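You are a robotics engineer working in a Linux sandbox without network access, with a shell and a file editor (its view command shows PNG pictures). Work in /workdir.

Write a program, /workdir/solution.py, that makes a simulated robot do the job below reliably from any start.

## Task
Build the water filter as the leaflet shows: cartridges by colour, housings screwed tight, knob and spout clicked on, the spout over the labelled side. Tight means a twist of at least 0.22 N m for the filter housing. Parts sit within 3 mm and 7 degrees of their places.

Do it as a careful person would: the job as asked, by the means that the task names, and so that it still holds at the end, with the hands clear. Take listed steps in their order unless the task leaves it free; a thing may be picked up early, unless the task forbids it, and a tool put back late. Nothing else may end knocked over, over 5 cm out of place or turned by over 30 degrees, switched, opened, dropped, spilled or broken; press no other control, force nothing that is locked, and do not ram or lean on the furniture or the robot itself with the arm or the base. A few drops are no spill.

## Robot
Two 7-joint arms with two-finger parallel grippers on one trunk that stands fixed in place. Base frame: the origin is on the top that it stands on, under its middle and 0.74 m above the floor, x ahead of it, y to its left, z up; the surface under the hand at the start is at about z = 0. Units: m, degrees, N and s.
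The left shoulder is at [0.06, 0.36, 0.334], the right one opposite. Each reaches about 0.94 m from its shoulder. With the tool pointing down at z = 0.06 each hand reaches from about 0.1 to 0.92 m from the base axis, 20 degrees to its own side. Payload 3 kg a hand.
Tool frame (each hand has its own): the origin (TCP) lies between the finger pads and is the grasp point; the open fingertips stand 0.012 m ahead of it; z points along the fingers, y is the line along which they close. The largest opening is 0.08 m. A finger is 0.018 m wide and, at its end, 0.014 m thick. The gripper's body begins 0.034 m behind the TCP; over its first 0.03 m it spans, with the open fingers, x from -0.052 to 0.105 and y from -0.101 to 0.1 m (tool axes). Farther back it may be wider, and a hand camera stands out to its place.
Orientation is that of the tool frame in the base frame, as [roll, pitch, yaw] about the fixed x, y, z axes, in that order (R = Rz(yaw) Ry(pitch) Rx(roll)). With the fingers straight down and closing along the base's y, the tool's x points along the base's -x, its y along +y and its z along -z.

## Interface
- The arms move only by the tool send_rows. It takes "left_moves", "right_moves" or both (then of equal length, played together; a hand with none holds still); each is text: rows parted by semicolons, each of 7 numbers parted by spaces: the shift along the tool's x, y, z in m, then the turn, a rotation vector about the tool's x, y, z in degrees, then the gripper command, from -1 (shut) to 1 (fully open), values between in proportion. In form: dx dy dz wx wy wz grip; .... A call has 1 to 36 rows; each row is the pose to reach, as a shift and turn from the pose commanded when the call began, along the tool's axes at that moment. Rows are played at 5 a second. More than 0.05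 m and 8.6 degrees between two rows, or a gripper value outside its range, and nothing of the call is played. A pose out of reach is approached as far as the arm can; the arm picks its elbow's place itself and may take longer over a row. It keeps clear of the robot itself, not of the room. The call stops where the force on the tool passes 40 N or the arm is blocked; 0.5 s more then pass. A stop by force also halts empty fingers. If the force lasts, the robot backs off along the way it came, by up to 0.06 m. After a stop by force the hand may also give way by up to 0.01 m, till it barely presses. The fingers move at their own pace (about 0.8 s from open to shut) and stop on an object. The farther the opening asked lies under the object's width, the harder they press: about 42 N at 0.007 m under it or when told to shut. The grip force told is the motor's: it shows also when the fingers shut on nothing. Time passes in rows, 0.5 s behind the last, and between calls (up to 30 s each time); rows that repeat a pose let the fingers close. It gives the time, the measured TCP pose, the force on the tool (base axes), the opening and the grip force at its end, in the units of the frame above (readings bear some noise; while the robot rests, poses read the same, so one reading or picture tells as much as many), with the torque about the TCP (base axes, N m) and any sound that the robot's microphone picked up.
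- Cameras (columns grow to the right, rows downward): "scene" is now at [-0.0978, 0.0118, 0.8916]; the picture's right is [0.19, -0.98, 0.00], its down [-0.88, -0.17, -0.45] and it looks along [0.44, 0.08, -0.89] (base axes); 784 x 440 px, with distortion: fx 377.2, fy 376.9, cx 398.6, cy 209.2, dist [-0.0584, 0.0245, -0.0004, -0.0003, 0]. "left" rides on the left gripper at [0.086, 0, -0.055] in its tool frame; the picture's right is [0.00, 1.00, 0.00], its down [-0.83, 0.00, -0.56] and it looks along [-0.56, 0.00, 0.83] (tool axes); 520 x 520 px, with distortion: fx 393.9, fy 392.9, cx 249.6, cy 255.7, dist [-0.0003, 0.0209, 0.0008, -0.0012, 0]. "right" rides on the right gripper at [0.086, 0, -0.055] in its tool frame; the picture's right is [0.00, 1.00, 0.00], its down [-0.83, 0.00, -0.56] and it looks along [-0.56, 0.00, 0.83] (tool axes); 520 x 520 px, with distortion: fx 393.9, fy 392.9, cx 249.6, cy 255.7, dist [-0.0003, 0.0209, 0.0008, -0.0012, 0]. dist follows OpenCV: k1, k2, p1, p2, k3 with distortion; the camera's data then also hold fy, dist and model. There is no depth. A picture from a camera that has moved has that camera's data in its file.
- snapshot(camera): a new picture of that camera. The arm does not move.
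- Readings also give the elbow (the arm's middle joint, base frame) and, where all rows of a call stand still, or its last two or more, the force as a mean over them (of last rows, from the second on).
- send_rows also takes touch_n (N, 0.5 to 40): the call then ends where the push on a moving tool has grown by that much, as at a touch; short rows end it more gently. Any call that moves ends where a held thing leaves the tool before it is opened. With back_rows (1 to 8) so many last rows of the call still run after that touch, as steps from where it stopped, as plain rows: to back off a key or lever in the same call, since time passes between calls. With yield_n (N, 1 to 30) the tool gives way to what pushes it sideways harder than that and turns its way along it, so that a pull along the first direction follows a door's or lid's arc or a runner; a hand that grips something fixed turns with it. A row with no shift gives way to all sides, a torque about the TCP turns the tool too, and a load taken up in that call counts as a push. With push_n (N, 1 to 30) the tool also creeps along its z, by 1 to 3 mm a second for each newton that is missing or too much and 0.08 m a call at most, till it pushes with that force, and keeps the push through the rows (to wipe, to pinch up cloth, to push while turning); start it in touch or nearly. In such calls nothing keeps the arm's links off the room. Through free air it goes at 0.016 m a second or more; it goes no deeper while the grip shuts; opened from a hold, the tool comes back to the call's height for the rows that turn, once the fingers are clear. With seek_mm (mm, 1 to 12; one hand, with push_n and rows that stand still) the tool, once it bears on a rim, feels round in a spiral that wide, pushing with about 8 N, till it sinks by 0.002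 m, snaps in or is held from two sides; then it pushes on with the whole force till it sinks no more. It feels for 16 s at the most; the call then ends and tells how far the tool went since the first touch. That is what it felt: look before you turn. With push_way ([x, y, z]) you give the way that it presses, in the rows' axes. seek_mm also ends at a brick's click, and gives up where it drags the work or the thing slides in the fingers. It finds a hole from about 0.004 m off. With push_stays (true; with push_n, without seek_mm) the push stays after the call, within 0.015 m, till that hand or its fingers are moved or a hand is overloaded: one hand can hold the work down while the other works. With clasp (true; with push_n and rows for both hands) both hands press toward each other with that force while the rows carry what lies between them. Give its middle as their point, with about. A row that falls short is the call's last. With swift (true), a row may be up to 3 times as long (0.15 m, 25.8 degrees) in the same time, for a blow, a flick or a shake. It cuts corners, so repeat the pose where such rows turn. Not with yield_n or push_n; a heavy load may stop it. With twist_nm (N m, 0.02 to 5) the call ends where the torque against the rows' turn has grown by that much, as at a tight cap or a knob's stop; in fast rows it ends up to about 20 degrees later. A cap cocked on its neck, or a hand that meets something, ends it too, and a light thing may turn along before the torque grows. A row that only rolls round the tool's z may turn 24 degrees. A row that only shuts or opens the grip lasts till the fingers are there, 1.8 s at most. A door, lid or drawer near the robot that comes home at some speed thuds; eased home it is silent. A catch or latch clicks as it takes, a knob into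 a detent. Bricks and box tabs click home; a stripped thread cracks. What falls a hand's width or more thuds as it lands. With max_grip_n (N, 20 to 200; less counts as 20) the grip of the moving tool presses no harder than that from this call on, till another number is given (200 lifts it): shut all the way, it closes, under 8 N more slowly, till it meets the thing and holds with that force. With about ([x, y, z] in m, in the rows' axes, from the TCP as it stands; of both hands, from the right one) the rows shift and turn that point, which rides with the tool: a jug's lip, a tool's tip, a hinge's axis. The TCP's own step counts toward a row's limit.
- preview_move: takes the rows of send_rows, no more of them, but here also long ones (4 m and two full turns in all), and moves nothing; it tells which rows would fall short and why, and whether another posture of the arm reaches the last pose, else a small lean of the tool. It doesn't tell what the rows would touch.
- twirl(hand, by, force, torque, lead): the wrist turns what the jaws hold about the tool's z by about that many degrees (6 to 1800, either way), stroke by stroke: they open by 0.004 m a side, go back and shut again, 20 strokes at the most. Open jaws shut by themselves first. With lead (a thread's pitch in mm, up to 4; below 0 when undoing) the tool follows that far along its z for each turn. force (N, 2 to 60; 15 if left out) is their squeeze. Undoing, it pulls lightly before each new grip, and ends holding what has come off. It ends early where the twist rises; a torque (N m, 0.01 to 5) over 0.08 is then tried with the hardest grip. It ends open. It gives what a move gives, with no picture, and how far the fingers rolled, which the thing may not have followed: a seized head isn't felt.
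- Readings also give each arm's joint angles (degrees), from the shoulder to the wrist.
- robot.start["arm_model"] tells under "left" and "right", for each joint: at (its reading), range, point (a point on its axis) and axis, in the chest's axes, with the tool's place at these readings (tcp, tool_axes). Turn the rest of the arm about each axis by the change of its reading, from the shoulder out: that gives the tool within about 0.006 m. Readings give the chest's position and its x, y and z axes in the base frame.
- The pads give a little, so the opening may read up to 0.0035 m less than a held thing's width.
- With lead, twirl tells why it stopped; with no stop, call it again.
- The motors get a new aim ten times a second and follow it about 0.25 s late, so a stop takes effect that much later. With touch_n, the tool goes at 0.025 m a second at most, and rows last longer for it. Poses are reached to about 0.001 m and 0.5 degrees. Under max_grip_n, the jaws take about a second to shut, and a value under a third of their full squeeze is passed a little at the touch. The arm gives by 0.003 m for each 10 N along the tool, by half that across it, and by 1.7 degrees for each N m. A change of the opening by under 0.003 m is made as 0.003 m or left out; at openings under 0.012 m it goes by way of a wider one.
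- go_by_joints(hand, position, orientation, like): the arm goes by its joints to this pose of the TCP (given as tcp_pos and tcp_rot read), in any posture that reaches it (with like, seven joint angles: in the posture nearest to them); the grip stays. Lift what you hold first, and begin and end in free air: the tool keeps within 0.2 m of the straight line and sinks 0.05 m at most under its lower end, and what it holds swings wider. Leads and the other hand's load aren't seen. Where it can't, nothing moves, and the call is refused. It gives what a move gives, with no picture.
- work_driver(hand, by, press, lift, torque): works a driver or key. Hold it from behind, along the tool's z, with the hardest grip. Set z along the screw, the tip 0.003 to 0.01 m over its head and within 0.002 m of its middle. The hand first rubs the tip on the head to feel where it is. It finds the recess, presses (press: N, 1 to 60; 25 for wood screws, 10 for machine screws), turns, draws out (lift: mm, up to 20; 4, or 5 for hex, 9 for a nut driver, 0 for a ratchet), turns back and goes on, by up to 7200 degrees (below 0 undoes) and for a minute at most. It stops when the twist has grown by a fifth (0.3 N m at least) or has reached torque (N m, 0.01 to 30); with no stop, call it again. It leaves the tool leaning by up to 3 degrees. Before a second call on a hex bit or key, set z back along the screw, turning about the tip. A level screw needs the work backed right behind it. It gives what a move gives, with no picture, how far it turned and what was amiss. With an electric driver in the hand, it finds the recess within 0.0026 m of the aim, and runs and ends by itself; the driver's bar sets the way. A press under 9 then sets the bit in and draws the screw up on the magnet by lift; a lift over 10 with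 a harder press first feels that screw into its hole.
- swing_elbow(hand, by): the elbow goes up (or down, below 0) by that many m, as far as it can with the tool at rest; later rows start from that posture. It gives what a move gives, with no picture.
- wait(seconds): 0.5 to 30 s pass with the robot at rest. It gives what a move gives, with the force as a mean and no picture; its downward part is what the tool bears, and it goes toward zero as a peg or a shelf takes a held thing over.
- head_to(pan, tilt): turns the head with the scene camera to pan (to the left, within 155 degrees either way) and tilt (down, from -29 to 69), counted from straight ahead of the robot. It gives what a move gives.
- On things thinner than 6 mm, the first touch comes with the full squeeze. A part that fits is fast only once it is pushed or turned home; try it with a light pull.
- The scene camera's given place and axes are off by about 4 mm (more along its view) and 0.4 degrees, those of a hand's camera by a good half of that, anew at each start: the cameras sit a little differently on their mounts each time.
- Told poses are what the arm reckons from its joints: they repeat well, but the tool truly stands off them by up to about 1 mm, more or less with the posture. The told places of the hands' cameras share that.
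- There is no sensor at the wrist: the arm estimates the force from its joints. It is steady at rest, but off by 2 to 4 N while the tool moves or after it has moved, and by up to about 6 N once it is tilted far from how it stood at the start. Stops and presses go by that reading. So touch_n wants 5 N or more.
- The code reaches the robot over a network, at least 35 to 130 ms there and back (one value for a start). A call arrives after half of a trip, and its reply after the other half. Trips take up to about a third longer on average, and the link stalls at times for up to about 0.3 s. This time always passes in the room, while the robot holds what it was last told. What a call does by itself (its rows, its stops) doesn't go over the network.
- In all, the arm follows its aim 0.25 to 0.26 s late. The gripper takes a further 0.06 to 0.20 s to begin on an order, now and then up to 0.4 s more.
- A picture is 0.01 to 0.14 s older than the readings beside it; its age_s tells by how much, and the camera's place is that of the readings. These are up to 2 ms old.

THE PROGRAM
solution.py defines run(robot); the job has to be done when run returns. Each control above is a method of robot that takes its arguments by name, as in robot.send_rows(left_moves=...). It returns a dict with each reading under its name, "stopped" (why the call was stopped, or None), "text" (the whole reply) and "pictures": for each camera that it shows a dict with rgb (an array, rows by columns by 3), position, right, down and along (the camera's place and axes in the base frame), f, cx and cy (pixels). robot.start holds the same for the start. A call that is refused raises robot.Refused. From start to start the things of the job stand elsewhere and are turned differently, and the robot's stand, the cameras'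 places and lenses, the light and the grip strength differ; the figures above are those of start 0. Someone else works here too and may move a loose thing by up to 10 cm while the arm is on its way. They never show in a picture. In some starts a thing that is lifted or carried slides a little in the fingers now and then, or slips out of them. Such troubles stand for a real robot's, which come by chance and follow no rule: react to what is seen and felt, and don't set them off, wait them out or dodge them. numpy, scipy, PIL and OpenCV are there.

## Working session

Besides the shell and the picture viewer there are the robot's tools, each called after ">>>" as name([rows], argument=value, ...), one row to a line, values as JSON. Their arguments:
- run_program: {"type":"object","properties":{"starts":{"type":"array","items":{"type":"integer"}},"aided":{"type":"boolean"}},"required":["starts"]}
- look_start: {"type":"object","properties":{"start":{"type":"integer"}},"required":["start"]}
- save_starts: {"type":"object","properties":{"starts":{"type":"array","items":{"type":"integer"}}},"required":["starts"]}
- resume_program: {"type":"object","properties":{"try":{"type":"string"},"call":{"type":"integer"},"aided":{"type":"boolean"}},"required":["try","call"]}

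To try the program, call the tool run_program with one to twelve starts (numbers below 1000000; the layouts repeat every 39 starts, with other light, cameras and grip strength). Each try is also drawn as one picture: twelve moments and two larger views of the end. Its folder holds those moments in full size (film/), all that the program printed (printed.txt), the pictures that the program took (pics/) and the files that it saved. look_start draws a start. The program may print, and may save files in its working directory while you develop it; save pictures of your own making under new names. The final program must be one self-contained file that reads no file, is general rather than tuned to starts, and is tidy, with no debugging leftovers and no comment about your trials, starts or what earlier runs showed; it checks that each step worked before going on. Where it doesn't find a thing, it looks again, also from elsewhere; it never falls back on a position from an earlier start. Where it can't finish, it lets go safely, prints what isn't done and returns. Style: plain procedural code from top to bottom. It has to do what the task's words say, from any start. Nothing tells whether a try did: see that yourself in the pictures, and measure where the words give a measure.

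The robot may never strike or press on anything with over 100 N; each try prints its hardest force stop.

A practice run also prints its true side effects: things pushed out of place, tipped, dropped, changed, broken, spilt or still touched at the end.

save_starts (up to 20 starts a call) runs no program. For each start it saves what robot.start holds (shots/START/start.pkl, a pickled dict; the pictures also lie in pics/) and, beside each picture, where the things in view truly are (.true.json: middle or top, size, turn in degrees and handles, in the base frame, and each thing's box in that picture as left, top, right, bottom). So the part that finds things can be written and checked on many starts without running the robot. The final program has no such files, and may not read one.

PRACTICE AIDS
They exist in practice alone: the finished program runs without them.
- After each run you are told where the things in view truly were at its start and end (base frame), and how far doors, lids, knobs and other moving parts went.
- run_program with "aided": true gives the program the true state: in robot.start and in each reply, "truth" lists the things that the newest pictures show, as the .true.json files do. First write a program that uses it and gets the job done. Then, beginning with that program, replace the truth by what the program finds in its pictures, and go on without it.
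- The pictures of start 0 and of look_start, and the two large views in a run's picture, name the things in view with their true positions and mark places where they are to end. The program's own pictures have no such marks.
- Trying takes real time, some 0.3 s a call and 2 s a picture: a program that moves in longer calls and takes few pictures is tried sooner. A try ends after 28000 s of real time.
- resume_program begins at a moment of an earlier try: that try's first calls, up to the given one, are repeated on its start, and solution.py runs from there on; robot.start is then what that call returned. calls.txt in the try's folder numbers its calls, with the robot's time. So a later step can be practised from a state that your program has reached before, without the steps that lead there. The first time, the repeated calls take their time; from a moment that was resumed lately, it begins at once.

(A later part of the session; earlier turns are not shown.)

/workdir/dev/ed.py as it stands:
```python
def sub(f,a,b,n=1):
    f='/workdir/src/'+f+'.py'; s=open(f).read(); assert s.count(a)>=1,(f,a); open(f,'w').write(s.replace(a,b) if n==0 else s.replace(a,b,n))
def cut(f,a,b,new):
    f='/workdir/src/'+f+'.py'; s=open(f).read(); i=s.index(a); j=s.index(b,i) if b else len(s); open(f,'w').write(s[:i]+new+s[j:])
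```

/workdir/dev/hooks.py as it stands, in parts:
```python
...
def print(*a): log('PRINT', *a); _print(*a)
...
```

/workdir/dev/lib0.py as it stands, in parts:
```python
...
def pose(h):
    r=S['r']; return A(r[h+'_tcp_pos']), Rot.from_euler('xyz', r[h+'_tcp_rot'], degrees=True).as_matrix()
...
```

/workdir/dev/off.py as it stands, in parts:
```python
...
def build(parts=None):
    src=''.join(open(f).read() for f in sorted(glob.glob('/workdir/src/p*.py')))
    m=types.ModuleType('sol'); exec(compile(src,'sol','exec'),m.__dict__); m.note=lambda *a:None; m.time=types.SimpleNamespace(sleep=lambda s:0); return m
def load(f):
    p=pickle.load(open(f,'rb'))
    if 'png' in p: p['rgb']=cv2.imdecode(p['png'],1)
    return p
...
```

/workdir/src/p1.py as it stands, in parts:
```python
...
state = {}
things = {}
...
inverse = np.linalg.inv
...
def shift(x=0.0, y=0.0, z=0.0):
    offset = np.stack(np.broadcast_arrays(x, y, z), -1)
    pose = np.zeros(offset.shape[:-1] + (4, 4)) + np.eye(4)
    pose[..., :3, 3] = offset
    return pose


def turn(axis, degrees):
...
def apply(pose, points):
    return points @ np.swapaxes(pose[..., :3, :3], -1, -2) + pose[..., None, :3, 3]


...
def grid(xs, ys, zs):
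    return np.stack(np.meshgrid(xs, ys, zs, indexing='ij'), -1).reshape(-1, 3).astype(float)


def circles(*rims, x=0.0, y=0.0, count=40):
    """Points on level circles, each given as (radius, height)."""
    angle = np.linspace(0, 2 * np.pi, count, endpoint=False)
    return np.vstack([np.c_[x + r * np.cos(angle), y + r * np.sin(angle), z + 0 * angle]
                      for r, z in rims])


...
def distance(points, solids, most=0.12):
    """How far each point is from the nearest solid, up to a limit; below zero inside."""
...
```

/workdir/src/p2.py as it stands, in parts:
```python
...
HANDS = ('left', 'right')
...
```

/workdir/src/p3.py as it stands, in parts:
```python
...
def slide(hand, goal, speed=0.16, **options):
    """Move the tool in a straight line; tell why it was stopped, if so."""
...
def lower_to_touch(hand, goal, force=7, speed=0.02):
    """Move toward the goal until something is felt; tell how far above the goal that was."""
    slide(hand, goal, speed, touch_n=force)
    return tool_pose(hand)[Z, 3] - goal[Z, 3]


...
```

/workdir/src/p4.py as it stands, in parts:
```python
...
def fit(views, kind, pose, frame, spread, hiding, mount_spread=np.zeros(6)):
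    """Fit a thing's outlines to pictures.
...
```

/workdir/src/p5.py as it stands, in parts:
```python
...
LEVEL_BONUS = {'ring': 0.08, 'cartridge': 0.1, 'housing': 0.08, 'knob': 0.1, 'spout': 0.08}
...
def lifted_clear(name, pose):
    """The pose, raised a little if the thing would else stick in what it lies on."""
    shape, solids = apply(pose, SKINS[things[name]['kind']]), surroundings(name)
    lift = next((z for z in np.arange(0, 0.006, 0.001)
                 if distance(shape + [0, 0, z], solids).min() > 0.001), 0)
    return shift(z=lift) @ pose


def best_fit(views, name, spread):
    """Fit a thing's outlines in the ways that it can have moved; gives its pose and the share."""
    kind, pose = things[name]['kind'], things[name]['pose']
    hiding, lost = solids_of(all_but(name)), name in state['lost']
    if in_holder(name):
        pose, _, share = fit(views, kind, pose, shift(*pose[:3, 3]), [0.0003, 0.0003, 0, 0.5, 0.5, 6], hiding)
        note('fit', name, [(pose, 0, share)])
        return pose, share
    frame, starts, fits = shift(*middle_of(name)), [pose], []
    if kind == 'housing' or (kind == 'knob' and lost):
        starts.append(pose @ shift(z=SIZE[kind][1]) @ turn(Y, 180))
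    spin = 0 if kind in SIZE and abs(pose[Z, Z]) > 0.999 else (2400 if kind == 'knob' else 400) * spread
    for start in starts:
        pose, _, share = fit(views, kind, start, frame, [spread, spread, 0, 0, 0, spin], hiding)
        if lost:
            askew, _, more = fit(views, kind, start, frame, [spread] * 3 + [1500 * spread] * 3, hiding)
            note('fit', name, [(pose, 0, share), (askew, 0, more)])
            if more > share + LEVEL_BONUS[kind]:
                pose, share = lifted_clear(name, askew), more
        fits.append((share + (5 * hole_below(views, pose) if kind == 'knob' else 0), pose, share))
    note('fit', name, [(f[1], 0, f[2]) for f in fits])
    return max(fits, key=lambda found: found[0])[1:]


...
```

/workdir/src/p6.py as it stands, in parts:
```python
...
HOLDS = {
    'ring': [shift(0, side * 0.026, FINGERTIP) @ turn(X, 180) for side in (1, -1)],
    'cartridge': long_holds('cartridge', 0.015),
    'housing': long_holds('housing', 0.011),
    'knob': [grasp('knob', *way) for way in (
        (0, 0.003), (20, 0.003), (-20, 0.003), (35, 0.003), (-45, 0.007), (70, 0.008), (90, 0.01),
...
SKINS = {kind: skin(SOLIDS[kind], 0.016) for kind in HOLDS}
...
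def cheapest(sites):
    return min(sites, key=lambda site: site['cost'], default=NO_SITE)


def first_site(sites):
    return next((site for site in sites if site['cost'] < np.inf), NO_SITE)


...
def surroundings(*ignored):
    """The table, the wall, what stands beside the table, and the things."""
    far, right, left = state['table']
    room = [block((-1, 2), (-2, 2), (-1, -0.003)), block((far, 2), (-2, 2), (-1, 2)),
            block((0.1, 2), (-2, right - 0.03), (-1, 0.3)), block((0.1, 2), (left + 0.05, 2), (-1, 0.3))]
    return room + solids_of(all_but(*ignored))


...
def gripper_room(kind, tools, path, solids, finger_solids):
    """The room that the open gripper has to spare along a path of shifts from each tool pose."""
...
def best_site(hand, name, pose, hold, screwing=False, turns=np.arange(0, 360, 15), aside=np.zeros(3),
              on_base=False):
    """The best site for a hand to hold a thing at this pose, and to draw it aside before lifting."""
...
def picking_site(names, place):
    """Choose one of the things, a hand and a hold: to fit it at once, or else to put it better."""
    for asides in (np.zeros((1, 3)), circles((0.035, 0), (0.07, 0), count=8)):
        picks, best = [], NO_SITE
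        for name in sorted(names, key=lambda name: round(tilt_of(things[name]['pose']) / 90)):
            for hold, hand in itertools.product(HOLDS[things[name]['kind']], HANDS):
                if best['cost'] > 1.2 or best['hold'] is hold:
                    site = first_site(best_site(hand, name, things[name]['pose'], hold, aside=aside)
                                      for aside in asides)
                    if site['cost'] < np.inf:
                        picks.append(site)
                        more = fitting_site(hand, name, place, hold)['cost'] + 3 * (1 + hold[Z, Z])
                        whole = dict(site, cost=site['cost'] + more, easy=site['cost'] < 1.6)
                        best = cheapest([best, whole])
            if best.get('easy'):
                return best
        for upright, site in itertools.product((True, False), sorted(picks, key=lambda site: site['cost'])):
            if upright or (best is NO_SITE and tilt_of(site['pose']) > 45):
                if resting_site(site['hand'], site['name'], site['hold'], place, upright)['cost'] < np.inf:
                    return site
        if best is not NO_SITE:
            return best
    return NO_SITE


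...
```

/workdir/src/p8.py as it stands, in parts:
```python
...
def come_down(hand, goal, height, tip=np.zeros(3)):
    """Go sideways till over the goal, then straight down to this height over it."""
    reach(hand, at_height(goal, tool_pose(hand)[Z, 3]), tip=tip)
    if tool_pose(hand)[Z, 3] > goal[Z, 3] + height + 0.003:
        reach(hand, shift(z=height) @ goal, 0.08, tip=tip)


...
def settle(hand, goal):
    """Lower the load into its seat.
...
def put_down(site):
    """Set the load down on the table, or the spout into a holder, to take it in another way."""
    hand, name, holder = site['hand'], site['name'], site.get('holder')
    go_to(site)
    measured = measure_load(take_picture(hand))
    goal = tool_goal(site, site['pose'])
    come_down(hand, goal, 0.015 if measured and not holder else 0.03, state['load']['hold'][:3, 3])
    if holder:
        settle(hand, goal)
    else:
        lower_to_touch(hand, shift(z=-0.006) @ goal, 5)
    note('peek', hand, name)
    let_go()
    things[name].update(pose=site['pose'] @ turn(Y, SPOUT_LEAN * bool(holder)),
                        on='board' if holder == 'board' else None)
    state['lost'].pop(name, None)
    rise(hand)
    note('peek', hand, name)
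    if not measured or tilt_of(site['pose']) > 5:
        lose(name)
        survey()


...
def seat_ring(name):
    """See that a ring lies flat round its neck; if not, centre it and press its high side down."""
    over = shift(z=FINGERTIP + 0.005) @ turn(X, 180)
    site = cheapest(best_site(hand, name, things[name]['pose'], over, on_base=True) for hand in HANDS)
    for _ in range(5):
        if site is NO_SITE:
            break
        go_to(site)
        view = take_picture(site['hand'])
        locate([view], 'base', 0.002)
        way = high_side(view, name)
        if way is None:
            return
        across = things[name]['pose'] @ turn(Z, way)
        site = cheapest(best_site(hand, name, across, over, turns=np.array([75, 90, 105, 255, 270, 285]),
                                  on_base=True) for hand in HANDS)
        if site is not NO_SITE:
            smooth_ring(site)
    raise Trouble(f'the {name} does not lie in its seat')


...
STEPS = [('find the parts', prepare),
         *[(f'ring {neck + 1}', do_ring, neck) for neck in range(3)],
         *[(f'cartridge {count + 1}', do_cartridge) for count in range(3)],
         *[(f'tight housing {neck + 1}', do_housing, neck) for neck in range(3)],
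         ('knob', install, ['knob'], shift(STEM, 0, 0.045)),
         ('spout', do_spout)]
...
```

```bash
cd /workdir && cat > /tmp/b3.py <<'E'
import sys,time; sys.path.insert(0,'/workdir/dev')
from off import *
m=build(); t,s=pickle.load(open('/tmp/b2.pkl','rb')); m.things.update(t); m.state.update(s); m.state['daring']=True
n='black cartridge'; pose=m.things[n]['pose']; kind='cartridge'
shape=m.apply(pose,m.SKINS[kind]); solids=m.surroundings(n)
print('start',m.distance(shape,solids[1:]).min())
rises=m.grid(0,0,np.linspace(0,.215,7))
for aside in m.circles((0.035,0),(0.07,0),count=8):
    drawn=[p*aside+[0,0,.006] for p in (.5,1)]
    w=np.vstack([rises[1:]+aside,*drawn]); d=m.distance(shape+w[:,None],solids,.01).min(1)
    out=[]
    if d[:6].min()>0.003:
      for i,hold in enumerate(m.HOLDS[kind]):
        tools=pose@m.turn(2,np.arange(0,360,15))@m.inverse(hold)
        r0=m.gripper_room(kind,tools,rises[:1],solids,solids).max()
        r1=m.gripper_room(kind,tools,rises[[0,1,2,4,6]],solids,solids).max()
        r2=m.gripper_room(kind,tools,[*rises[[0,1,2,4,6]],*w],solids,solids).max()
        if r0>0: out.append((i,round(r0,3),round(r1,3),round(r2,3)))
    print(aside,d.round(3),[tuple(map(float,o)) for o in out])
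E
OMP_NUM_THREADS=1 python3 /tmp/b3.py
```

```text
start 0.005830710105354277
[0.035 0.    0.   ] [ 0.01   0.003 -0.007 -0.017 -0.027 -0.018  0.009  0.009] []
[0.0247 0.0247 0.    ] [ 0.01   0.008 -0.002 -0.014 -0.026 -0.015  0.009  0.009] []
[0.    0.035 0.   ] [ 0.009 -0.003 -0.015 -0.015 -0.015 -0.014  0.009  0.009] []
[-0.0247  0.0247  0.    ] [-0.011 -0.023 -0.025 -0.025 -0.025 -0.021  0.    -0.001] []
[-0.035  0.     0.   ] [-0.026 -0.038 -0.048 -0.045 -0.04  -0.031 -0.006 -0.015] []
[-0.0247 -0.0247  0.    ] [-0.027 -0.039 -0.048 -0.05  -0.05  -0.033 -0.008 -0.019] []
[-0.    -0.035  0.   ] [-0.018 -0.029 -0.039 -0.049 -0.05  -0.035 -0.004 -0.011] []
[ 0.0247 -0.0247  0.    ] [-0.002 -0.013 -0.023 -0.033 -0.042 -0.026  0.007  0.009] []
[0.07 0.   0.  ] [-0.011 -0.011 -0.011 -0.011 -0.011 -0.011  0.009 -0.011] []
[0.0495 0.0495 0.    ] [ 0.01   0.01   0.01   0.01  -0.002  0.001  0.009  0.009] []
[0.   0.07 0.  ] [0.01  0.01  0.01  0.01  0.01  0.01  0.009 0.009] []
[-0.0495  0.0495  0.    ] [ 0.     0.     0.     0.     0.     0.004 -0.001  0.   ] []
[-0.07  0.    0.  ] [-0.046 -0.044 -0.039 -0.033 -0.018 -0.001 -0.015 -0.037] []
[-0.0495 -0.0495  0.    ] [-0.049 -0.05  -0.049 -0.05  -0.035 -0.018 -0.019 -0.042] []
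[-0.   -0.07  0.  ] [-0.032 -0.043 -0.049 -0.05  -0.05  -0.034 -0.011 -0.024] []
[ 0.0495 -0.0495  0.    ] [ 0.005 -0.009 -0.018 -0.03  -0.041 -0.025  0.009  0.009] []
```

```bash
cd /workdir && cp src_bak8/p6.py src/p6.py && cat > /tmp/e2.py <<'E'
import sys; sys.path.insert(0,'/workdir/dev')
from ed import *
sub('p8',"""        across = things[name]['pose'] @ turn(Z, way)
        site = cheapest(best_site(hand, name, across, over, turns=np.array([75, 90, 105, 255, 270, 285]),
                                  on_base=True) for hand in HANDS)
""","""        site = first_site(
            cheapest(best_site(hand, name, across, over, turns=[90, 270], on_base=True) for hand in HANDS)
            for across in things[name]['pose'] @ turn(Z, way + np.array([0, 15, -15, 30, -30, 45, -45, 60, -60])))
""")
sub('p8',"""    come_down(hand, goal, 0.015 if measured and not holder else 0.03, state['load']['hold'][:3, 3])
    if holder:
        settle(hand, goal)
    else:
        lower_to_touch(hand, shift(z=-0.006) @ goal, 5)
""","""    come_down(hand, goal, 0.04, state['load']['hold'][:3, 3])
    if holder:
        settle(hand, goal)
    elif not slide(hand, shift(z=0.015 if measured else 0.03) @ goal, 0.025, touch_n=12):
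        lower_to_touch(hand, shift(z=-0.006) @ goal, 5)
""")
sub('p5',"""        pose, _, share = fit(views, kind, start, frame, [spread, spread, 0, 0, 0, spin], hiding)
        if lost:
""","""        pose, _, share = fit(views, kind, start, frame, [spread, spread, 0, 0, 0, spin], hiding)
        merit = share
        if lost:
""")
sub('p5',"""                pose, share = lifted_clear(name, askew), more
        fits.append((share + (5""","""                pose, share, merit = lifted_clear(name, askew), more, more - LEVEL_BONUS[kind]
        fits.append((merit + (5""")
E
python3 /tmp/e2.py && diff -r src src_bak8; awk 'length>110{print FILENAME": "FNR}' src/*.py; cat src/p4.py
```

```text
diff -r src/p5.py src_bak8/p5.py
231d230
<         merit = share
236,237c235,236
<                 pose, share, merit = lifted_clear(name, askew), more, more - LEVEL_BONUS[kind]
<         fits.append((merit + (5 * hole_below(views, pose) if kind == 'knob' else 0), pose, share))
---
>                 pose, share = lifted_clear(name, askew), more
>         fits.append((share + (5 * hole_below(views, pose) if kind == 'knob' else 0), pose, share))
diff -r src/p8.py src_bak8/p8.py
185c185
<     come_down(hand, goal, 0.04, state['load']['hold'][:3, 3])
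---
>     come_down(hand, goal, 0.015 if measured and not holder else 0.03, state['load']['hold'][:3, 3])
188c188
<     elif not slide(hand, shift(z=0.015 if measured else 0.03) @ goal, 0.025, touch_n=12):
---
>     else:
353,355c353,355
<         site = first_site(
<             cheapest(best_site(hand, name, across, over, turns=[90, 270], on_base=True) for hand in HANDS)
<             for across in things[name]['pose'] @ turn(Z, way + np.array([0, 15, -15, 30, -30, 45, -45, 60, -60])))
---
>         across = things[name]['pose'] @ turn(Z, way)
>         site = cheapest(best_site(hand, name, across, over, turns=np.array([75, 90, 105, 255, 270, 285]),
>                                   on_base=True) for hand in HANDS)
src/p8.py: 355

# ---------------------------------------------------------------------------------- pictures

def project(view, points):
    """The pixels of points, and how far ahead of the camera they lie."""
    local = (points - view['pose'][:3, 3]) @ view['pose'][:3, :3]
    ahead = local[..., Z].clip(1e-4)
    x, y = local[..., X] / ahead, local[..., Y] / ahead
    k1, k2, p1, p2, k3 = view['dist']
    square = np.minimum(x * x + y * y, 4)
    radial = 1 + square * (k1 + square * (k2 + square * k3))
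    u = x * radial + 2 * p1 * x * y + p2 * (square + 2 * x * x)
    v = y * radial + 2 * p2 * x * y + p1 * (square + 2 * y * y)
    return np.stack([view['f'] * u + view['cx'], view['fy'] * v + view['cy']], -1)


def in_frame(view, pixels):
    height, width = view['image'].shape[:2]
    u, v = pixels[..., 0], pixels[..., 1]
    return (u > 2) & (u < width - 3) & (v > 2) & (v < height - 3)


def sample(view, image, points):
    """The picture's values at those of the points that lie in it."""
    pixels = project(view, points)
    u, v = np.rint(pixels[in_frame(view, pixels)]).astype(int).T
    return image[v, u]


def colour_maps(view):
    """How much each pixel is of each colour, judged against the table's wood in this camera."""
    red, green, blue = np.moveaxis(np.log(view['image'] + 4), -1, 0)
    colour = np.stack([red - blue, green - (red + blue) / 2, (red + green + blue) / 3], -1)
    if view['camera'] not in state['wood']:
        table = sample(view, colour, grid(np.arange(0.15, 0.7, 0.01), np.arange(-0.5, 0.5, 0.01), 0))
        state['wood'][view['camera']] = np.median(table[table[:, 0] > np.median(table[:, 0]) - 0.2], 0)
    warmth, tint, light = np.moveaxis(colour - state['wood'][view['camera']], -1, 0)
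    slope = np.hypot(*np.gradient(light))
    maps = {'light': light, 'warmth': warmth, 'edge': ramp(slope, 0.04, 0.1),
            'black': ramp(light, -0.6, -1.0), 'dark': ramp(light, 0.25, -0.1),
            'red': cv2.dilate(ramp(tint, -0.04, -0.16) * ramp(warmth, -0.3, -0.1), np.ones((3, 3))),
            'blue': ramp(warmth, -0.7, -1.0) * ramp(light, -1.7, -1.3),
            'grey': ramp(warmth, -0.22, -0.4) * ramp(warmth, -0.95, -0.75) * ramp(light, -1.2, -0.9),
            'beige': ramp(warmth, -0.45, -0.33) * ramp(tint - 0.12 * warmth, 0.005, 0.03)
            * ramp(light, -1.0, -0.6), 'wood': ramp(warmth, -0.3, -0.15)}
    maps['other'] = 1 - maps['wood']
    maps['thin'] = cv2.morphologyEx(maps['other'], cv2.MORPH_TOPHAT, np.ones((17, 17)))
    maps['pale'] = maps['other'] * ramp(light, 0.1, 0.4)
    return maps


def robot_solids(camera):
    """What of the robot may stand in a camera's view."""
    solids = list(STAND)
    for hand in HANDS:
        shown = (BALL_LINK < 7) | (hand != camera)
        solids += [rod(r, (-0.8 * r, 0.8 * r), frame=shift(*centre))
                   for centre, r in zip(arm_balls(hand, joints(hand))[shown], BALL_RADIUS[shown])]
        solids += placed(tool_pose(hand), fingers(reading(hand, 'finger_gap')))
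    return solids


def take_picture(camera):
    time.sleep(0.2)
    picture = state['robot'].snapshot(camera=camera)['pictures'][camera]
    left, _, right = np.linalg.svd(np.column_stack([picture[k] for k in ('right', 'down', 'along')]))
    pose = shift(*picture['position'])
    pose[:3, :3] = left @ right
    view = {key: picture[key] for key in ('f', 'fy', 'cx', 'cy', 'dist')}
    view.update(camera=camera, pose=pose @ state['mount'].get(camera, np.eye(4)),
                image=cv2.GaussianBlur(picture['rgb'].astype(np.float32), (0, 0), 0.7),
                robot=robot_solids(camera))
    view['maps'] = colour_maps(view)
    return view


def solids_of(names):
    return [solid for name in names
            for solid in placed(things[name]['pose'], SOLIDS[things[name]['kind']])]


def all_but(*names):
    return [name for name in things if name not in names]


# ---------------------------------------------------------------------------------- fitting outlines

def outline_points(view, kind, pose, hiding):
    """Points, in the thing's frame, on its visible outlines, with the outlines' normals."""
    points, normals = [], []
    for part in OUTLINES[kind]:
        pixels = project(view, apply(pose, part)).clip(-1e4, 1e4)
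        corners = cv2.convexHull(pixels.astype(np.float32), returnPoints=False).ravel()
        ends = np.roll(corners, -1)
        sides = pixels[ends] - pixels[corners]
        marks = np.r_[0, np.cumsum(length(sides))]
        at = np.arange(1.5, marks[-1], max(3, marks[-1] / 600))
        side = np.searchsorted(marks, at, 'right') - 1
        share = ((at - marks[side]) / length(sides[side]))[:, None]
        points.append(part[corners[side]] * (1 - share) + part[ends[side]] * share)
        normals.append(sides[side, ::-1] * [1, -1] / length(sides[side])[:, None])
    points, normals = np.vstack(points), np.vstack(normals)
    origin = view['pose'][:3, 3]
    rays = apply(pose, points) - origin
    far = length(rays)
    rays /= far[:, None]
    shrink = 0.0025 if kind == 'spout' else 0.0006
    shown = (in_frame(view, project(view, apply(pose, points)))
             & (first_hit(origin, rays, placed(pose, SOLIDS[kind]), -shrink) > far - 0.002)
             & (first_hit(origin, rays, hiding + view['robot'], 0.0015) > far - 0.003))
    return points[shown], normals[shown]


def edge_strengths(view, pixels, normals, offsets):
    """How sharply the colour changes at these offsets along each normal."""
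    along = np.r_[offsets[0] - 0.5, offsets, offsets[-1] + 0.5]
    line = (pixels[:, None] + along[:, None] * normals[:, None]).astype(np.float32)
    colours = cv2.remap(view['image'], line[..., 0], line[..., 1], cv2.INTER_CUBIC,
                        borderMode=cv2.BORDER_REPLICATE)
    change = colours[:, 2:] - colours[:, :-2]
    brightness = change.mean(-1)
    return np.hypot(brightness, 2 * length(change - brightness[..., None]))


def best_guess(strengths, offsets, effects, now):
    """Search at random, ever more narrowly, for the change that lays most outline on edges."""
    gain = ramp(strengths, 2, 9) * (strengths >= cv2.dilate(strengths, np.ones((1, 9))) * 0.7)
    rows = np.arange(len(gain))[:, None]
    guesses = np.zeros((1, len(now)))
    for spread in (1.0, 0.6, 0.35, 0.2, 0.1, 0.05):
        guesses = np.repeat(guesses, 1500 // len(guesses), 0)
        guesses[1:] += state['random'].normal(0, spread, guesses[1:].shape)
        blurred = cv2.GaussianBlur(gain, (41, 1), 1 + 4 * spread)
        at = np.rint((effects @ guesses.T - offsets[0]) * 2).astype(int).clip(0, len(offsets) - 1)
        score = blurred[rows, at].mean(0) / blurred.max(1).mean().clip(1e-6)
        guesses = guesses[np.argsort(0.004 * length(guesses + now) ** 2 - score)[:30]]
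    return guesses[0]


def fit(views, kind, pose, frame, spread, hiding, mount_spread=np.zeros(6)):
    """Fit a thing's outlines to pictures.

    The thing may shift and turn in the given frame, and the camera on its mount, by about the
    given spreads. Returns the thing's pose, the camera's correction and the share of the outline
    that lies on edges.
    """
    spread = np.r_[spread, mount_spread]
    steps = np.diag(spread)[spread > 0]
    change = np.zeros(len(steps))

    def posed(change):
        motion = change @ steps
        return frame @ as_pose(motion[:6]) @ inverse(frame) @ pose, as_pose(motion[6:])

    def pixels_of(view, points, change):
        thing, mount = posed(change)
        return project(dict(view, pose=view['pose'] @ mount), apply(thing, points))

    for span in (45, 12, 4, 2.5, 2):
        offsets = np.arange(-span, span + 0.1, 0.5)
        strengths, effects = [], []
        for view in views:
            thing, mount = posed(change)
            points, normals = outline_points(dict(view, pose=view['pose'] @ mount), kind, thing, hiding)
            if len(points):
                pixels = pixels_of(view, points, change)
                strengths.append(edge_strengths(view, pixels, normals, offsets))
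                effects.append(np.column_stack([
                    ((pixels_of(view, points, change + 0.01 * step) - pixels) * normals).sum(1) * 100
                    for step in np.eye(len(change))]))
        if sum(map(len, strengths)) < 8:
            return pose, np.eye(4), 0.0
        strengths, effects = np.vstack(strengths), np.vstack(effects)
        if span > 5:
            scale = span / 45
            some = slice(None, None, len(strengths) // 400 + 1)
            change = change + scale * best_guess(strengths[some], offsets, effects[some] * scale,
                                                 change / scale * (span == 45))
            continue
        middle, before, after = strengths[:, 1:-1], strengths[:, :-2], strengths[:, 2:]
        peaks = middle * (middle >= after) * (middle > before) * np.exp(-(offsets[1:-1] / span) ** 2)
        at = np.arange(len(peaks)), peaks.argmax(1)
        bend = np.maximum(2 * middle[at] - before[at] - after[at], 1e-6)
        miss = offsets[1:-1][at[1]] + (0.25 * (after[at] - before[at]) / bend).clip(-0.5, 0.5)
        weight = ramp(peaks.max(1), 2, 7)
        step = np.zeros(len(change))
        for tolerance in (span / 2, span / 3, 0.7, 0.6):
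            trust = weight / (1 + ((miss - effects @ step) / tolerance) ** 2) ** 2
            normal = effects.T @ (effects * trust[:, None]) + np.eye(len(change))
            step = np.linalg.solve(normal, effects.T @ (trust * miss) - change)
        change = change + step
    return *posed(change), float(np.mean(weight * np.exp(-(miss - effects @ step) ** 2)))
```

```bash
cd /workdir && cat > /tmp/e3.py <<'E'
import sys; sys.path.insert(0,'/workdir/dev')
from ed import *
sub('p8',"""        site = first_site(
            cheapest(best_site(hand, name, across, over, turns=[90, 270], on_base=True) for hand in HANDS)
            for across in things[name]['pose'] @ turn(Z, way + np.array([0, 15, -15, 30, -30, 45, -45, 60, -60])))
""","""        ways = way + np.array(sorted(range(-60, 61, 15), key=abs))
        site = first_site(
            cheapest(best_site(hand, name, across, over, turns=[90, 270], on_base=True) for hand in HANDS)
            for across in things[name]['pose'] @ turn(Z, ways))
""")
E
python3 /tmp/e3.py; awk 'length>110{print FILENAME": "FNR}' src/*.py; cat dev/mk.sh; ls dev; sed -n 1,60p dev/x7.py; sed -n 100,112p runs/045_start231/calls.txt; grep -n "" runs/045_start231/log.txt | sed -n 84,90p | cut -c1-200
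```

```text
cd /workdir; cat src/p*.py dev/hooks.py $1 > solution.py; python3 -m py_compile solution.py; python3 -m pyflakes solution.py 2>/dev/null | grep -v redefinition
D1.pkl
data.py
e1.py
e10.py
e11.py
e12.py
e13.py
e14.py
e15.py
e16.py
e17.py
e18.py
e19.py
e2.py
e3.py
e4.py
e5.py
e6.py
e7.py
e8.py
e9.py
ed.py
final.py
final_v1.py
final_v2.py
final_v3.py
hooks.py
lib0.py
lint.py
mk.sh
mont.py
o.png
off.py
t1.py
t10.py
t11.py
t12.py
t13.py
t14.py
t15.py
t16.py
t17.py
t18.py
t19.py
t2.py
t20.py
t21.py
t22.py
t23.py
t24.py
t25.py
t3.py
t30.py
t31.py
t4.py
t5.py
t6.py
t7.py
t8.py
t9.py
truth.py
u1.py
u2.py
u3.py
u4.py
u5.py
u6.py
u7.py
v1.py
v2.py
v3.py
v4.py
v5.py
vis0.py
w1.py
w10.py
w11.py
w12.py
w13.py
w14.py
w15.py
w16.py
w2.py
w3.py
w4.py
w5.py
w6.py
w7.py
w8.py
w9.py
x1.py
x2.py
x3.py
x4.py
x5.py
x6.py
x7.py
x8.py
x9.py
yaws.json

# ---- probe: spout dropped at random
R4 = {}
def seed(): return R4.setdefault('R', np.random.default_rng(int(state['robot'].start['pictures']['scene']['f'] * 1e4)))
def once(key):
    if key in R4: return False
    R4[key] = 1; return True
SP = shift(SOCKET, 0, 0.042) @ turn(Z, -90)
def t_spout():
    if once('spout'):
        while not state['load']: take(['spout'], SP)
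        h = state['load']['hand']
        slide(h, shift(*seed().normal(0, 0.015, 2) - [0.02, 0], -0.1 * seed().random()) @ tool_pose(h)); let_go(); call('wait', seconds=1); lose('spout'); survey()
    do_spout()
STEPS[1:] = [('spout', t_spout)]
100 165.5 s send_rows
101 165.8 s snapshot
102 166.8 s send_rows
103 166.8 s snapshot
104 168.1 s send_rows
105 169.1 s send_rows
106 171.3 s send_rows
107 171.4 s snapshot
108 172.6 s go_by_joints
109 172.9 s snapshot
110 176.7 s go_by_joints
111 178.8 s go_by_joints
112 179.1 s snapshot
84:101 t166 fit base | 0.74 err[-0.8 -0.6 -32.0] yaw 78.9/79.0 tilt 0.0/0
85:103 t167 over ring 3 true offset [-0.7 -0.3 29.5] tilt 0 yaw 162.0
86:107 t171 fitted ring 3 true offset [0.3 -0.3 8.5] tilt 16 yaw 160.0
87:107 t171 SITE left ring 3 cost 0.32 lean 0    [0.1419 0.0428 0.037 ] [ 74. -31.   1. 165.   1.  46. -71.] 0.0 0.0
88:109 t173 fit base | 0.84 err[-0.9 0.3 -32.0] yaw 79.0/79.0 tilt 0.0/0
89:109 t173 seat ring 3 tilted 0.83 flat 0.27 err[-1.4 0.7 -1.7] yaw 34.8/160.0 tilt 15.5/16
90:109 t173 PRINT Trouble: the ring 3 does not lie in its seat
```

```bash
cd /workdir && cat dev/hooks.py | head -70; echo ------; cat dev/x9.py; grep -l "pickle.load" dev/*.py
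```

```text
# ================= dev hooks
import pickle, copy, traceback
np.set_printoptions(precision=4, suppress=True, linewidth=220)
LOG = []; DEV = {'calls': 0, 'truth': [], 'pic': 0}
KEY = {'leaflet': 'leaflet', 'base': 'filter base', 'board': 'board', 'ring': 'sealing ring', 'housing': 'housing', 'knob': 'knob', 'spout': 'spout', 'beige cartridge': 'sediment', 'black cartridge': 'carbon', 'blue cartridge': 'mineral'}
def log(*a):
    open('log.txt', 'a').write('%d t%.0f ' % (DEV['calls'], state['reply']['time']) + ' '.join(str(x) for x in a) + '\n')
def mm(v): return '[' + ' '.join('%.1f' % (1000 * x) for x in v) + ']'
def true_of(name, pose):
    kind = kind_of(name); c = (pose @ shift(z=SIZE.get(kind, (0, 0))[1] / 2))[:3, 3]
    if kind == 'spout': c = (pose @ shift(0.033, 0, 0.0825))[:3, 3]
    t = min([t for t in DEV['truth'] if KEY.get(name, KEY.get(kind)) in t['name']], key=lambda t: np.linalg.norm(c - t['centre']), default=None)
    return c, t
def err(name, pose):
    c, t = true_of(name, pose)
    if t is None: return '?'
    yaw = np.degrees(np.arctan2(pose[1, 0], pose[0, 0])) if tilt_of(pose) < 45 else np.degrees(np.arctan2(pose[1, 2], pose[0, 2]))
    return 'err' + mm(c - t['centre']) + ' yaw %.1f/%s tilt %.1f/%s' % (yaw, t['yaw'], tilt_of(pose), t['tilt'])
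class Spy:
    def __init__(s, robot): s.r = robot; s.start = robot.start; s.Refused = robot.Refused
    def __getattr__(s, control):
        def go(**a):
            DEV['calls'] += 1
            r = getattr(s.r, control)(**a)
            if control == 'snapshot':
                DEV['truth'] = r.get('truth') or []
                p = dict(r['pictures'][a['camera']]); p['png'] = cv2.imencode('.png', p.pop('rgb'))[1]
                pickle.dump(dict(p, truth=r.get('truth'), reply={k: v for k, v in state['reply'].items() if k not in ('pictures', 'truth')}, cam=a['camera'], things=things,
                                 state={k: v for k, v in state.items() if k not in ('robot', 'reply')}), open('c%04d.pkl' % DEV['calls'], 'wb'))
            else:
                extra = [l[:200] for l in r['text'].split('\n') if l and not l.startswith(('time', 'left_', 'right_', 'chest', 'head pan', 'left joint', 'right joint', 'stops so'))]
                if extra: log('   >>', control, extra)
            return r
        return go
def feel(h):
    r = state['reply']; return 'z %.4f F %s M %s gap %s %s' % (r[h + '_tcp_pos'][2], r[h + '_ft_force'], r[h + '_moment'], r[h + '_finger_gap'], r[h + '_grip_force'])
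def note(what, *a):
    if what == 'find': log(what, a[0], '%.2f' % a[1])
    elif what == 'fit': log(what, a[0], *['| %.2f %s' % (f[2], err(a[0], f[0])) for f in a[1]])
    elif what == 'hold': log(what, a[0], '%.2f %.2f' % (a[3][0][2], a[3][1][2]), err(a[0], a[1]), 'change', (as_motion(inverse(tool_pose(state['load']['hand'])) @ a[1] @ inverse(state['load']['hold'])) * [1e3, 1e3, 1e3, 1, 1, 1]).round(1))
    elif what == 'seat': log(what, a[0], 'tilted %.2f flat %.2f' % (a[2], a[3]), err(a[0], a[1]))
    elif what == 'peek':
        if 'truth' in state['robot'].start:
            state['robot'].snapshot(camera=a[0]); t = true_of(a[1], things[a[1]]['pose'])[1]; log(what, t and (t['centre'], t['tilt']), tool_pose(a[0])[:3, 3], feel(a[0]), joints(a[0]).round())
    elif what == 'down': log(what, mm(tool_pose(a[0])[:3, 3] - a[1][:3, 3]), feel(a[0]))
    elif what == 'survey': log(what, a[0], [(n, things[n]['pose'][:3, 3].round(3).tolist(), round(tilt_of(things[n]['pose']))) for n in state['lost'] if n in things])
    elif what in ('grip', 'touch', 'seek', 'push'): log(what, a[0], a[1] if isinstance(a[1], str) else '%.1f' % (1000 * a[1]), feel(a[0]))
    elif what == 'twist': log(what, '%.0f' % a[2], 'sum %.0f' % things[a[1]]['turned'], str(a[3])[:12], feel(a[0]), joints(a[0]).round())
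    elif what in ('over', 'fitted'):
        if 'truth' in state['robot'].start:
            state['robot'].snapshot(camera=a[0]); c, t = true_of(a[1], things[a[1]]['pose']); b = true_of('base', things['base']['pose'])[1]
            if t and b:
                B = shift(*b['centre'][:2]) @ things['base']['pose'] @ inverse(things['base']['pose']) @ turn(Z, np.degrees(np.arctan2(things['base']['pose'][1, 0], things['base']['pose'][0, 0])))
                log(what, a[1], 'true offset', mm(np.array(t['centre']) - true_of(a[1], B @ a[2])[0]), 'tilt', t['tilt'], 'yaw', t['yaw'])
    else: log(what, *a)
_go_to = go_to
def go_to(site):
    if 'taking' in site: log('SITE pass', site['hand'], 'cost %.2f' % site['cost'], site['above'].round(), site['taking'].round()); return _go_to(site)
    log('SITE', site['hand'], site['name'], 'cost %.2f' % site['cost'], ('lean %d' % np.degrees(np.arctan2(site['hold'][0, 2], -site['hold'][2, 2])) if site['hold'] is not None else 'SHOVE'), ('h%d' % [h is site['hold'] for h in HOLDS['spout']].index(True) if site['name'] == 'spout' and any(h is site['hold'] for h in HOLDS['spout']) else ''), 'aside' + mm(site['aside']) if site['aside'].any() else '', 'daring' * state['daring'], site['pose'][:3, 3], site['above'].round(), site['back'], site['ahead']); _go_to(site)
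_print = print
def print(*a): log('PRINT', *a); _print(*a)
_run = run
def run(robot):
    try: _run(Spy(robot))
    except Exception: print(traceback.format_exc()[-300:])
    _print('calls', DEV['calls'], 'time', state['reply']['time'], 'cpu', round(time.process_time()))
------

STEPS[1:] = STEPS[1:4] + STEPS[7:10]
dev/data.py
dev/off.py
dev/t15.py
dev/t23.py
dev/t30.py
dev/t5.py
dev/truth.py
dev/v4.py
dev/vis0.py
dev/w14.py
dev/w9.py
```

```bash
cd /workdir && cat > dev/res.py <<'E'
# usage: res.py run call 'python statement that sets STEPS'  -> dev/xr.py
import sys,pickle,base64
p=pickle.load(open(f'/workdir/runs/{sys.argv[1]}/c{int(sys.argv[2]):04d}.pkl','rb'))
blob=base64.b64encode(pickle.dumps((p['things'],p['state']))).decode()
open('/workdir/dev/xr.py','w').write(f'''
import base64
def restore():
    t, s = pickle.loads(base64.b64decode({blob!r})); things.update(t); state.update(s)
STEPS[0] = ('restore', restore)
{sys.argv[3]}
''')
E
python3 dev/res.py 045_start231 109 "STEPS[1:] = [STEPS[3]]" && sh dev/mk.sh dev/xr.py
```

```text
(no output)
```

>>> resume_program(try="045_start231", call=109, aided=true)

```text
start 231: the program ran to its end; ended at 222 s after 33 calls; force stops 0; side effects: none; picture: runs/046_start231/film.png
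truly, at the start (base frame, m): filter base middle [0.138, 0.009, 0.032], turned 79.0 degrees; sealing ring middle [0.397, 0.163, 0.023], turned -94.0 degrees; sediment cartridge middle [0.251, 0.354, 0.056], turned 67.0 degrees; sealing ring middle [0.391, 0.076, 0.023], turned -94.0 degrees; carbon cartridge middle [0.314, 0.573, 0.056], turned 44.0 degrees; sealing ring middle [0.385, -0.01, 0.023], turned -94.0 degrees; mineral cartridge middle [0.281, 0.18, 0.056], turned 30.0 degrees; filter housing middle [0.287, -0.196, 0.065], turned -107.0 degrees; filter housing middle [0.304, -0.375, 0.028], turned 27.0 degrees; filter housing middle [0.488, -0.225, 0.028], turned 31.0 degrees; valve knob middle [0.32, 0.281, 0.01], turned -55.0 degrees; filter spout middle [0.388, -0.109, 0.095], turned -4.0 degrees; filter leaflet middle [0.611, 0.186, 0.133], turned -93.0 degrees; ribbed parts board middle [0.389, 0.054, 0.016], turned -94.0 degrees; rice canister middle [0.64, -0.69, 0.208], turned -90.0 degrees
truly, at the end (base frame, m): filter base middle [0.136, 0.009, 0.032], turned 79.0 degrees; sealing ring middle [0.11, -0.123, 0.04], turned -118.0 degrees; sediment cartridge middle [0.251, 0.354, 0.056], turned 67.0 degrees; sealing ring middle [0.126, -0.041, 0.04], turned 56.0 degrees; carbon cartridge middle [0.314, 0.573, 0.056], turned 44.0 degrees; sealing ring middle [0.143, 0.043, 0.04], turned 157.0 degrees; mineral cartridge middle [0.281, 0.18, 0.056], turned 30.0 degrees; filter housing middle [0.287, -0.196, 0.065], turned -107.0 degrees; filter housing middle [0.304, -0.375, 0.028], turned 27.0 degrees; filter housing middle [0.488, -0.225, 0.028], turned 31.0 degrees; valve knob middle [0.32, 0.281, 0.01], turned -55.0 degrees; filter spout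 middle [0.389, -0.108, 0.095], turned -4.0 degrees; lid middle [0.64, -0.69, 0.283], turned -90.0 degrees
The filter is built.
calls 33 time 222.2 cpu 5
```

```bash
cd /workdir && cut -c1-200 runs/046_start231/log.txt
```

```text
0 t173 SITE left ring 3 cost 0.32 lean 0    [0.1419 0.0428 0.037 ] [ 74. -31.   1. 165.   1.  46. -71.] 0.0 0.0
1 t173 fit base | 0.85 err[-0.9 -0.1 -32.0] yaw 79.0/79.0 tilt 0.0/0
1 t173 seat ring 3 tilted 0.84 flat 0.28 err[-1.4 0.3 -1.8] yaw 34.8/160.0 tilt 15.5/16
2 t176 SITE left ring 3 cost 0.44 lean 0    [0.1418 0.0432 0.037 ] [  74.  -31.    2.  165.    1.   46. -140.] 0.0 0.0
4 t178 fit base | 0.81 err[-0.4 0.3 -32.0] yaw 79.0/79.0 tilt 0.0/0
7 t185 push left 0.0 z 0.0515 F [-1.0, 0.5, -0.6] M [-0.2, -0.08, 0.09] gap 0.0794 0.0
8 t186 push left 0.0 z 0.0517 F [-1.2, -2.6, -1.0] M [-0.34, -0.01, 0.02] gap 0.0546 30.7
10 t189 push left 22.0 z 0.0773 F [-1.1, 0.5, -1.2] M [-0.29, -0.02, -0.13] gap 0.0616 0.1
11 t190 push left 22.0 z 0.0770 F [-0.8, 1.6, -0.8] M [-0.09, -0.1, 0.02] gap 0.0616 0.0
12 t192 push left 12.0 z 0.0665 F [-0.9, 0.4, 0.2] M [-0.18, -0.17, 0.09] gap 0.0616 0.2
13 t192 push left 12.0 z 0.0673 F [-0.9, 0.1, -0.2] M [-0.22, -0.11, -0.04] gap 0.0616 0.2
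14 t194 push left 0.0 z 0.0554 F [-0.6, -1.4, 2.4] M [-0.2, -0.21, 0.03] gap 0.0614 0.1
15 t196 SITE left ring 3 cost 0.44 lean 0    [0.1418 0.0432 0.037 ] [  74.  -31.    2.  165.    1.   46. -140.] 0.0 0.0
16 t196 fit base | 0.82 err[-0.5 0.6 -32.0] yaw 79.0/79.0 tilt 0.0/0
16 t196 seat ring 3 tilted 0.86 flat 0.54 err[-0.6 0.1 -1.3] yaw -146.6/156.0 tilt 14.1/14
17 t199 SITE left ring 3 cost 0.37 lean 0    [0.1422 0.044  0.037 ] [  78.  -32.   -3.  166.   -2.   46. -135.] 0.0 0.0
19 t200 fit base | 0.82 err[-0.3 0.6 -32.0] yaw 79.0/79.0 tilt 0.0/0
22 t206 push left 0.0 z 0.0512 F [-1.1, 0.4, 0.4] M [-0.27, 0.01, -0.03] gap 0.0796 0.0
23 t208 push left 0.0 z 0.0512 F [-0.1, 1.4, 0.3] M [-0.25, -0.09, -0.04] gap 0.0551 2.3
25 t210 push left 22.0 z 0.0776 F [0.3, 0.6, -0.8] M [-0.06, 0.03, -0.19] gap 0.0622 0.0
26 t211 push left 22.0 z 0.0765 F [-0.8, 0.5, 0.0] M [-0.17, -0.26, -0.07] gap 0.0622 0.0
27 t212 push left 12.0 z 0.0674 F [-0.2, 0.7, 1.3] M [-0.48, -0.07, 0.22] gap 0.0622 0.5
28 t213 push left 12.0 z 0.0664 F [-0.6, 1.6, -0.4] M [-0.29, 0.0, -0.03] gap 0.0622 0.1
29 t214 push left 0.0 z 0.0552 F [-0.8, 1.3, 0.7] M [-0.35, -0.17, 0.13] gap 0.0622 0.1
30 t217 SITE left ring 3 cost 0.37 lean 0    [0.1422 0.044  0.037 ] [  78.  -32.   -3.  166.   -2.   46. -135.] 0.0 0.0
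31 t217 fit base | 0.83 err[-0.5 0.2 -32.0] yaw 79.0/79.0 tilt 0.0/0
31 t217 seat ring 3 tilted 0.86 flat 0.95 err[0.7 -1.0 2.8] yaw -56.1/157.0 tilt 7.4/0
33 t222 PRINT The filter is built.
```

```bash
cd /workdir && rm -rf src_bak9 && cp -r src src_bak9 && sh dev/mk.sh
```

```text
(no output)
```

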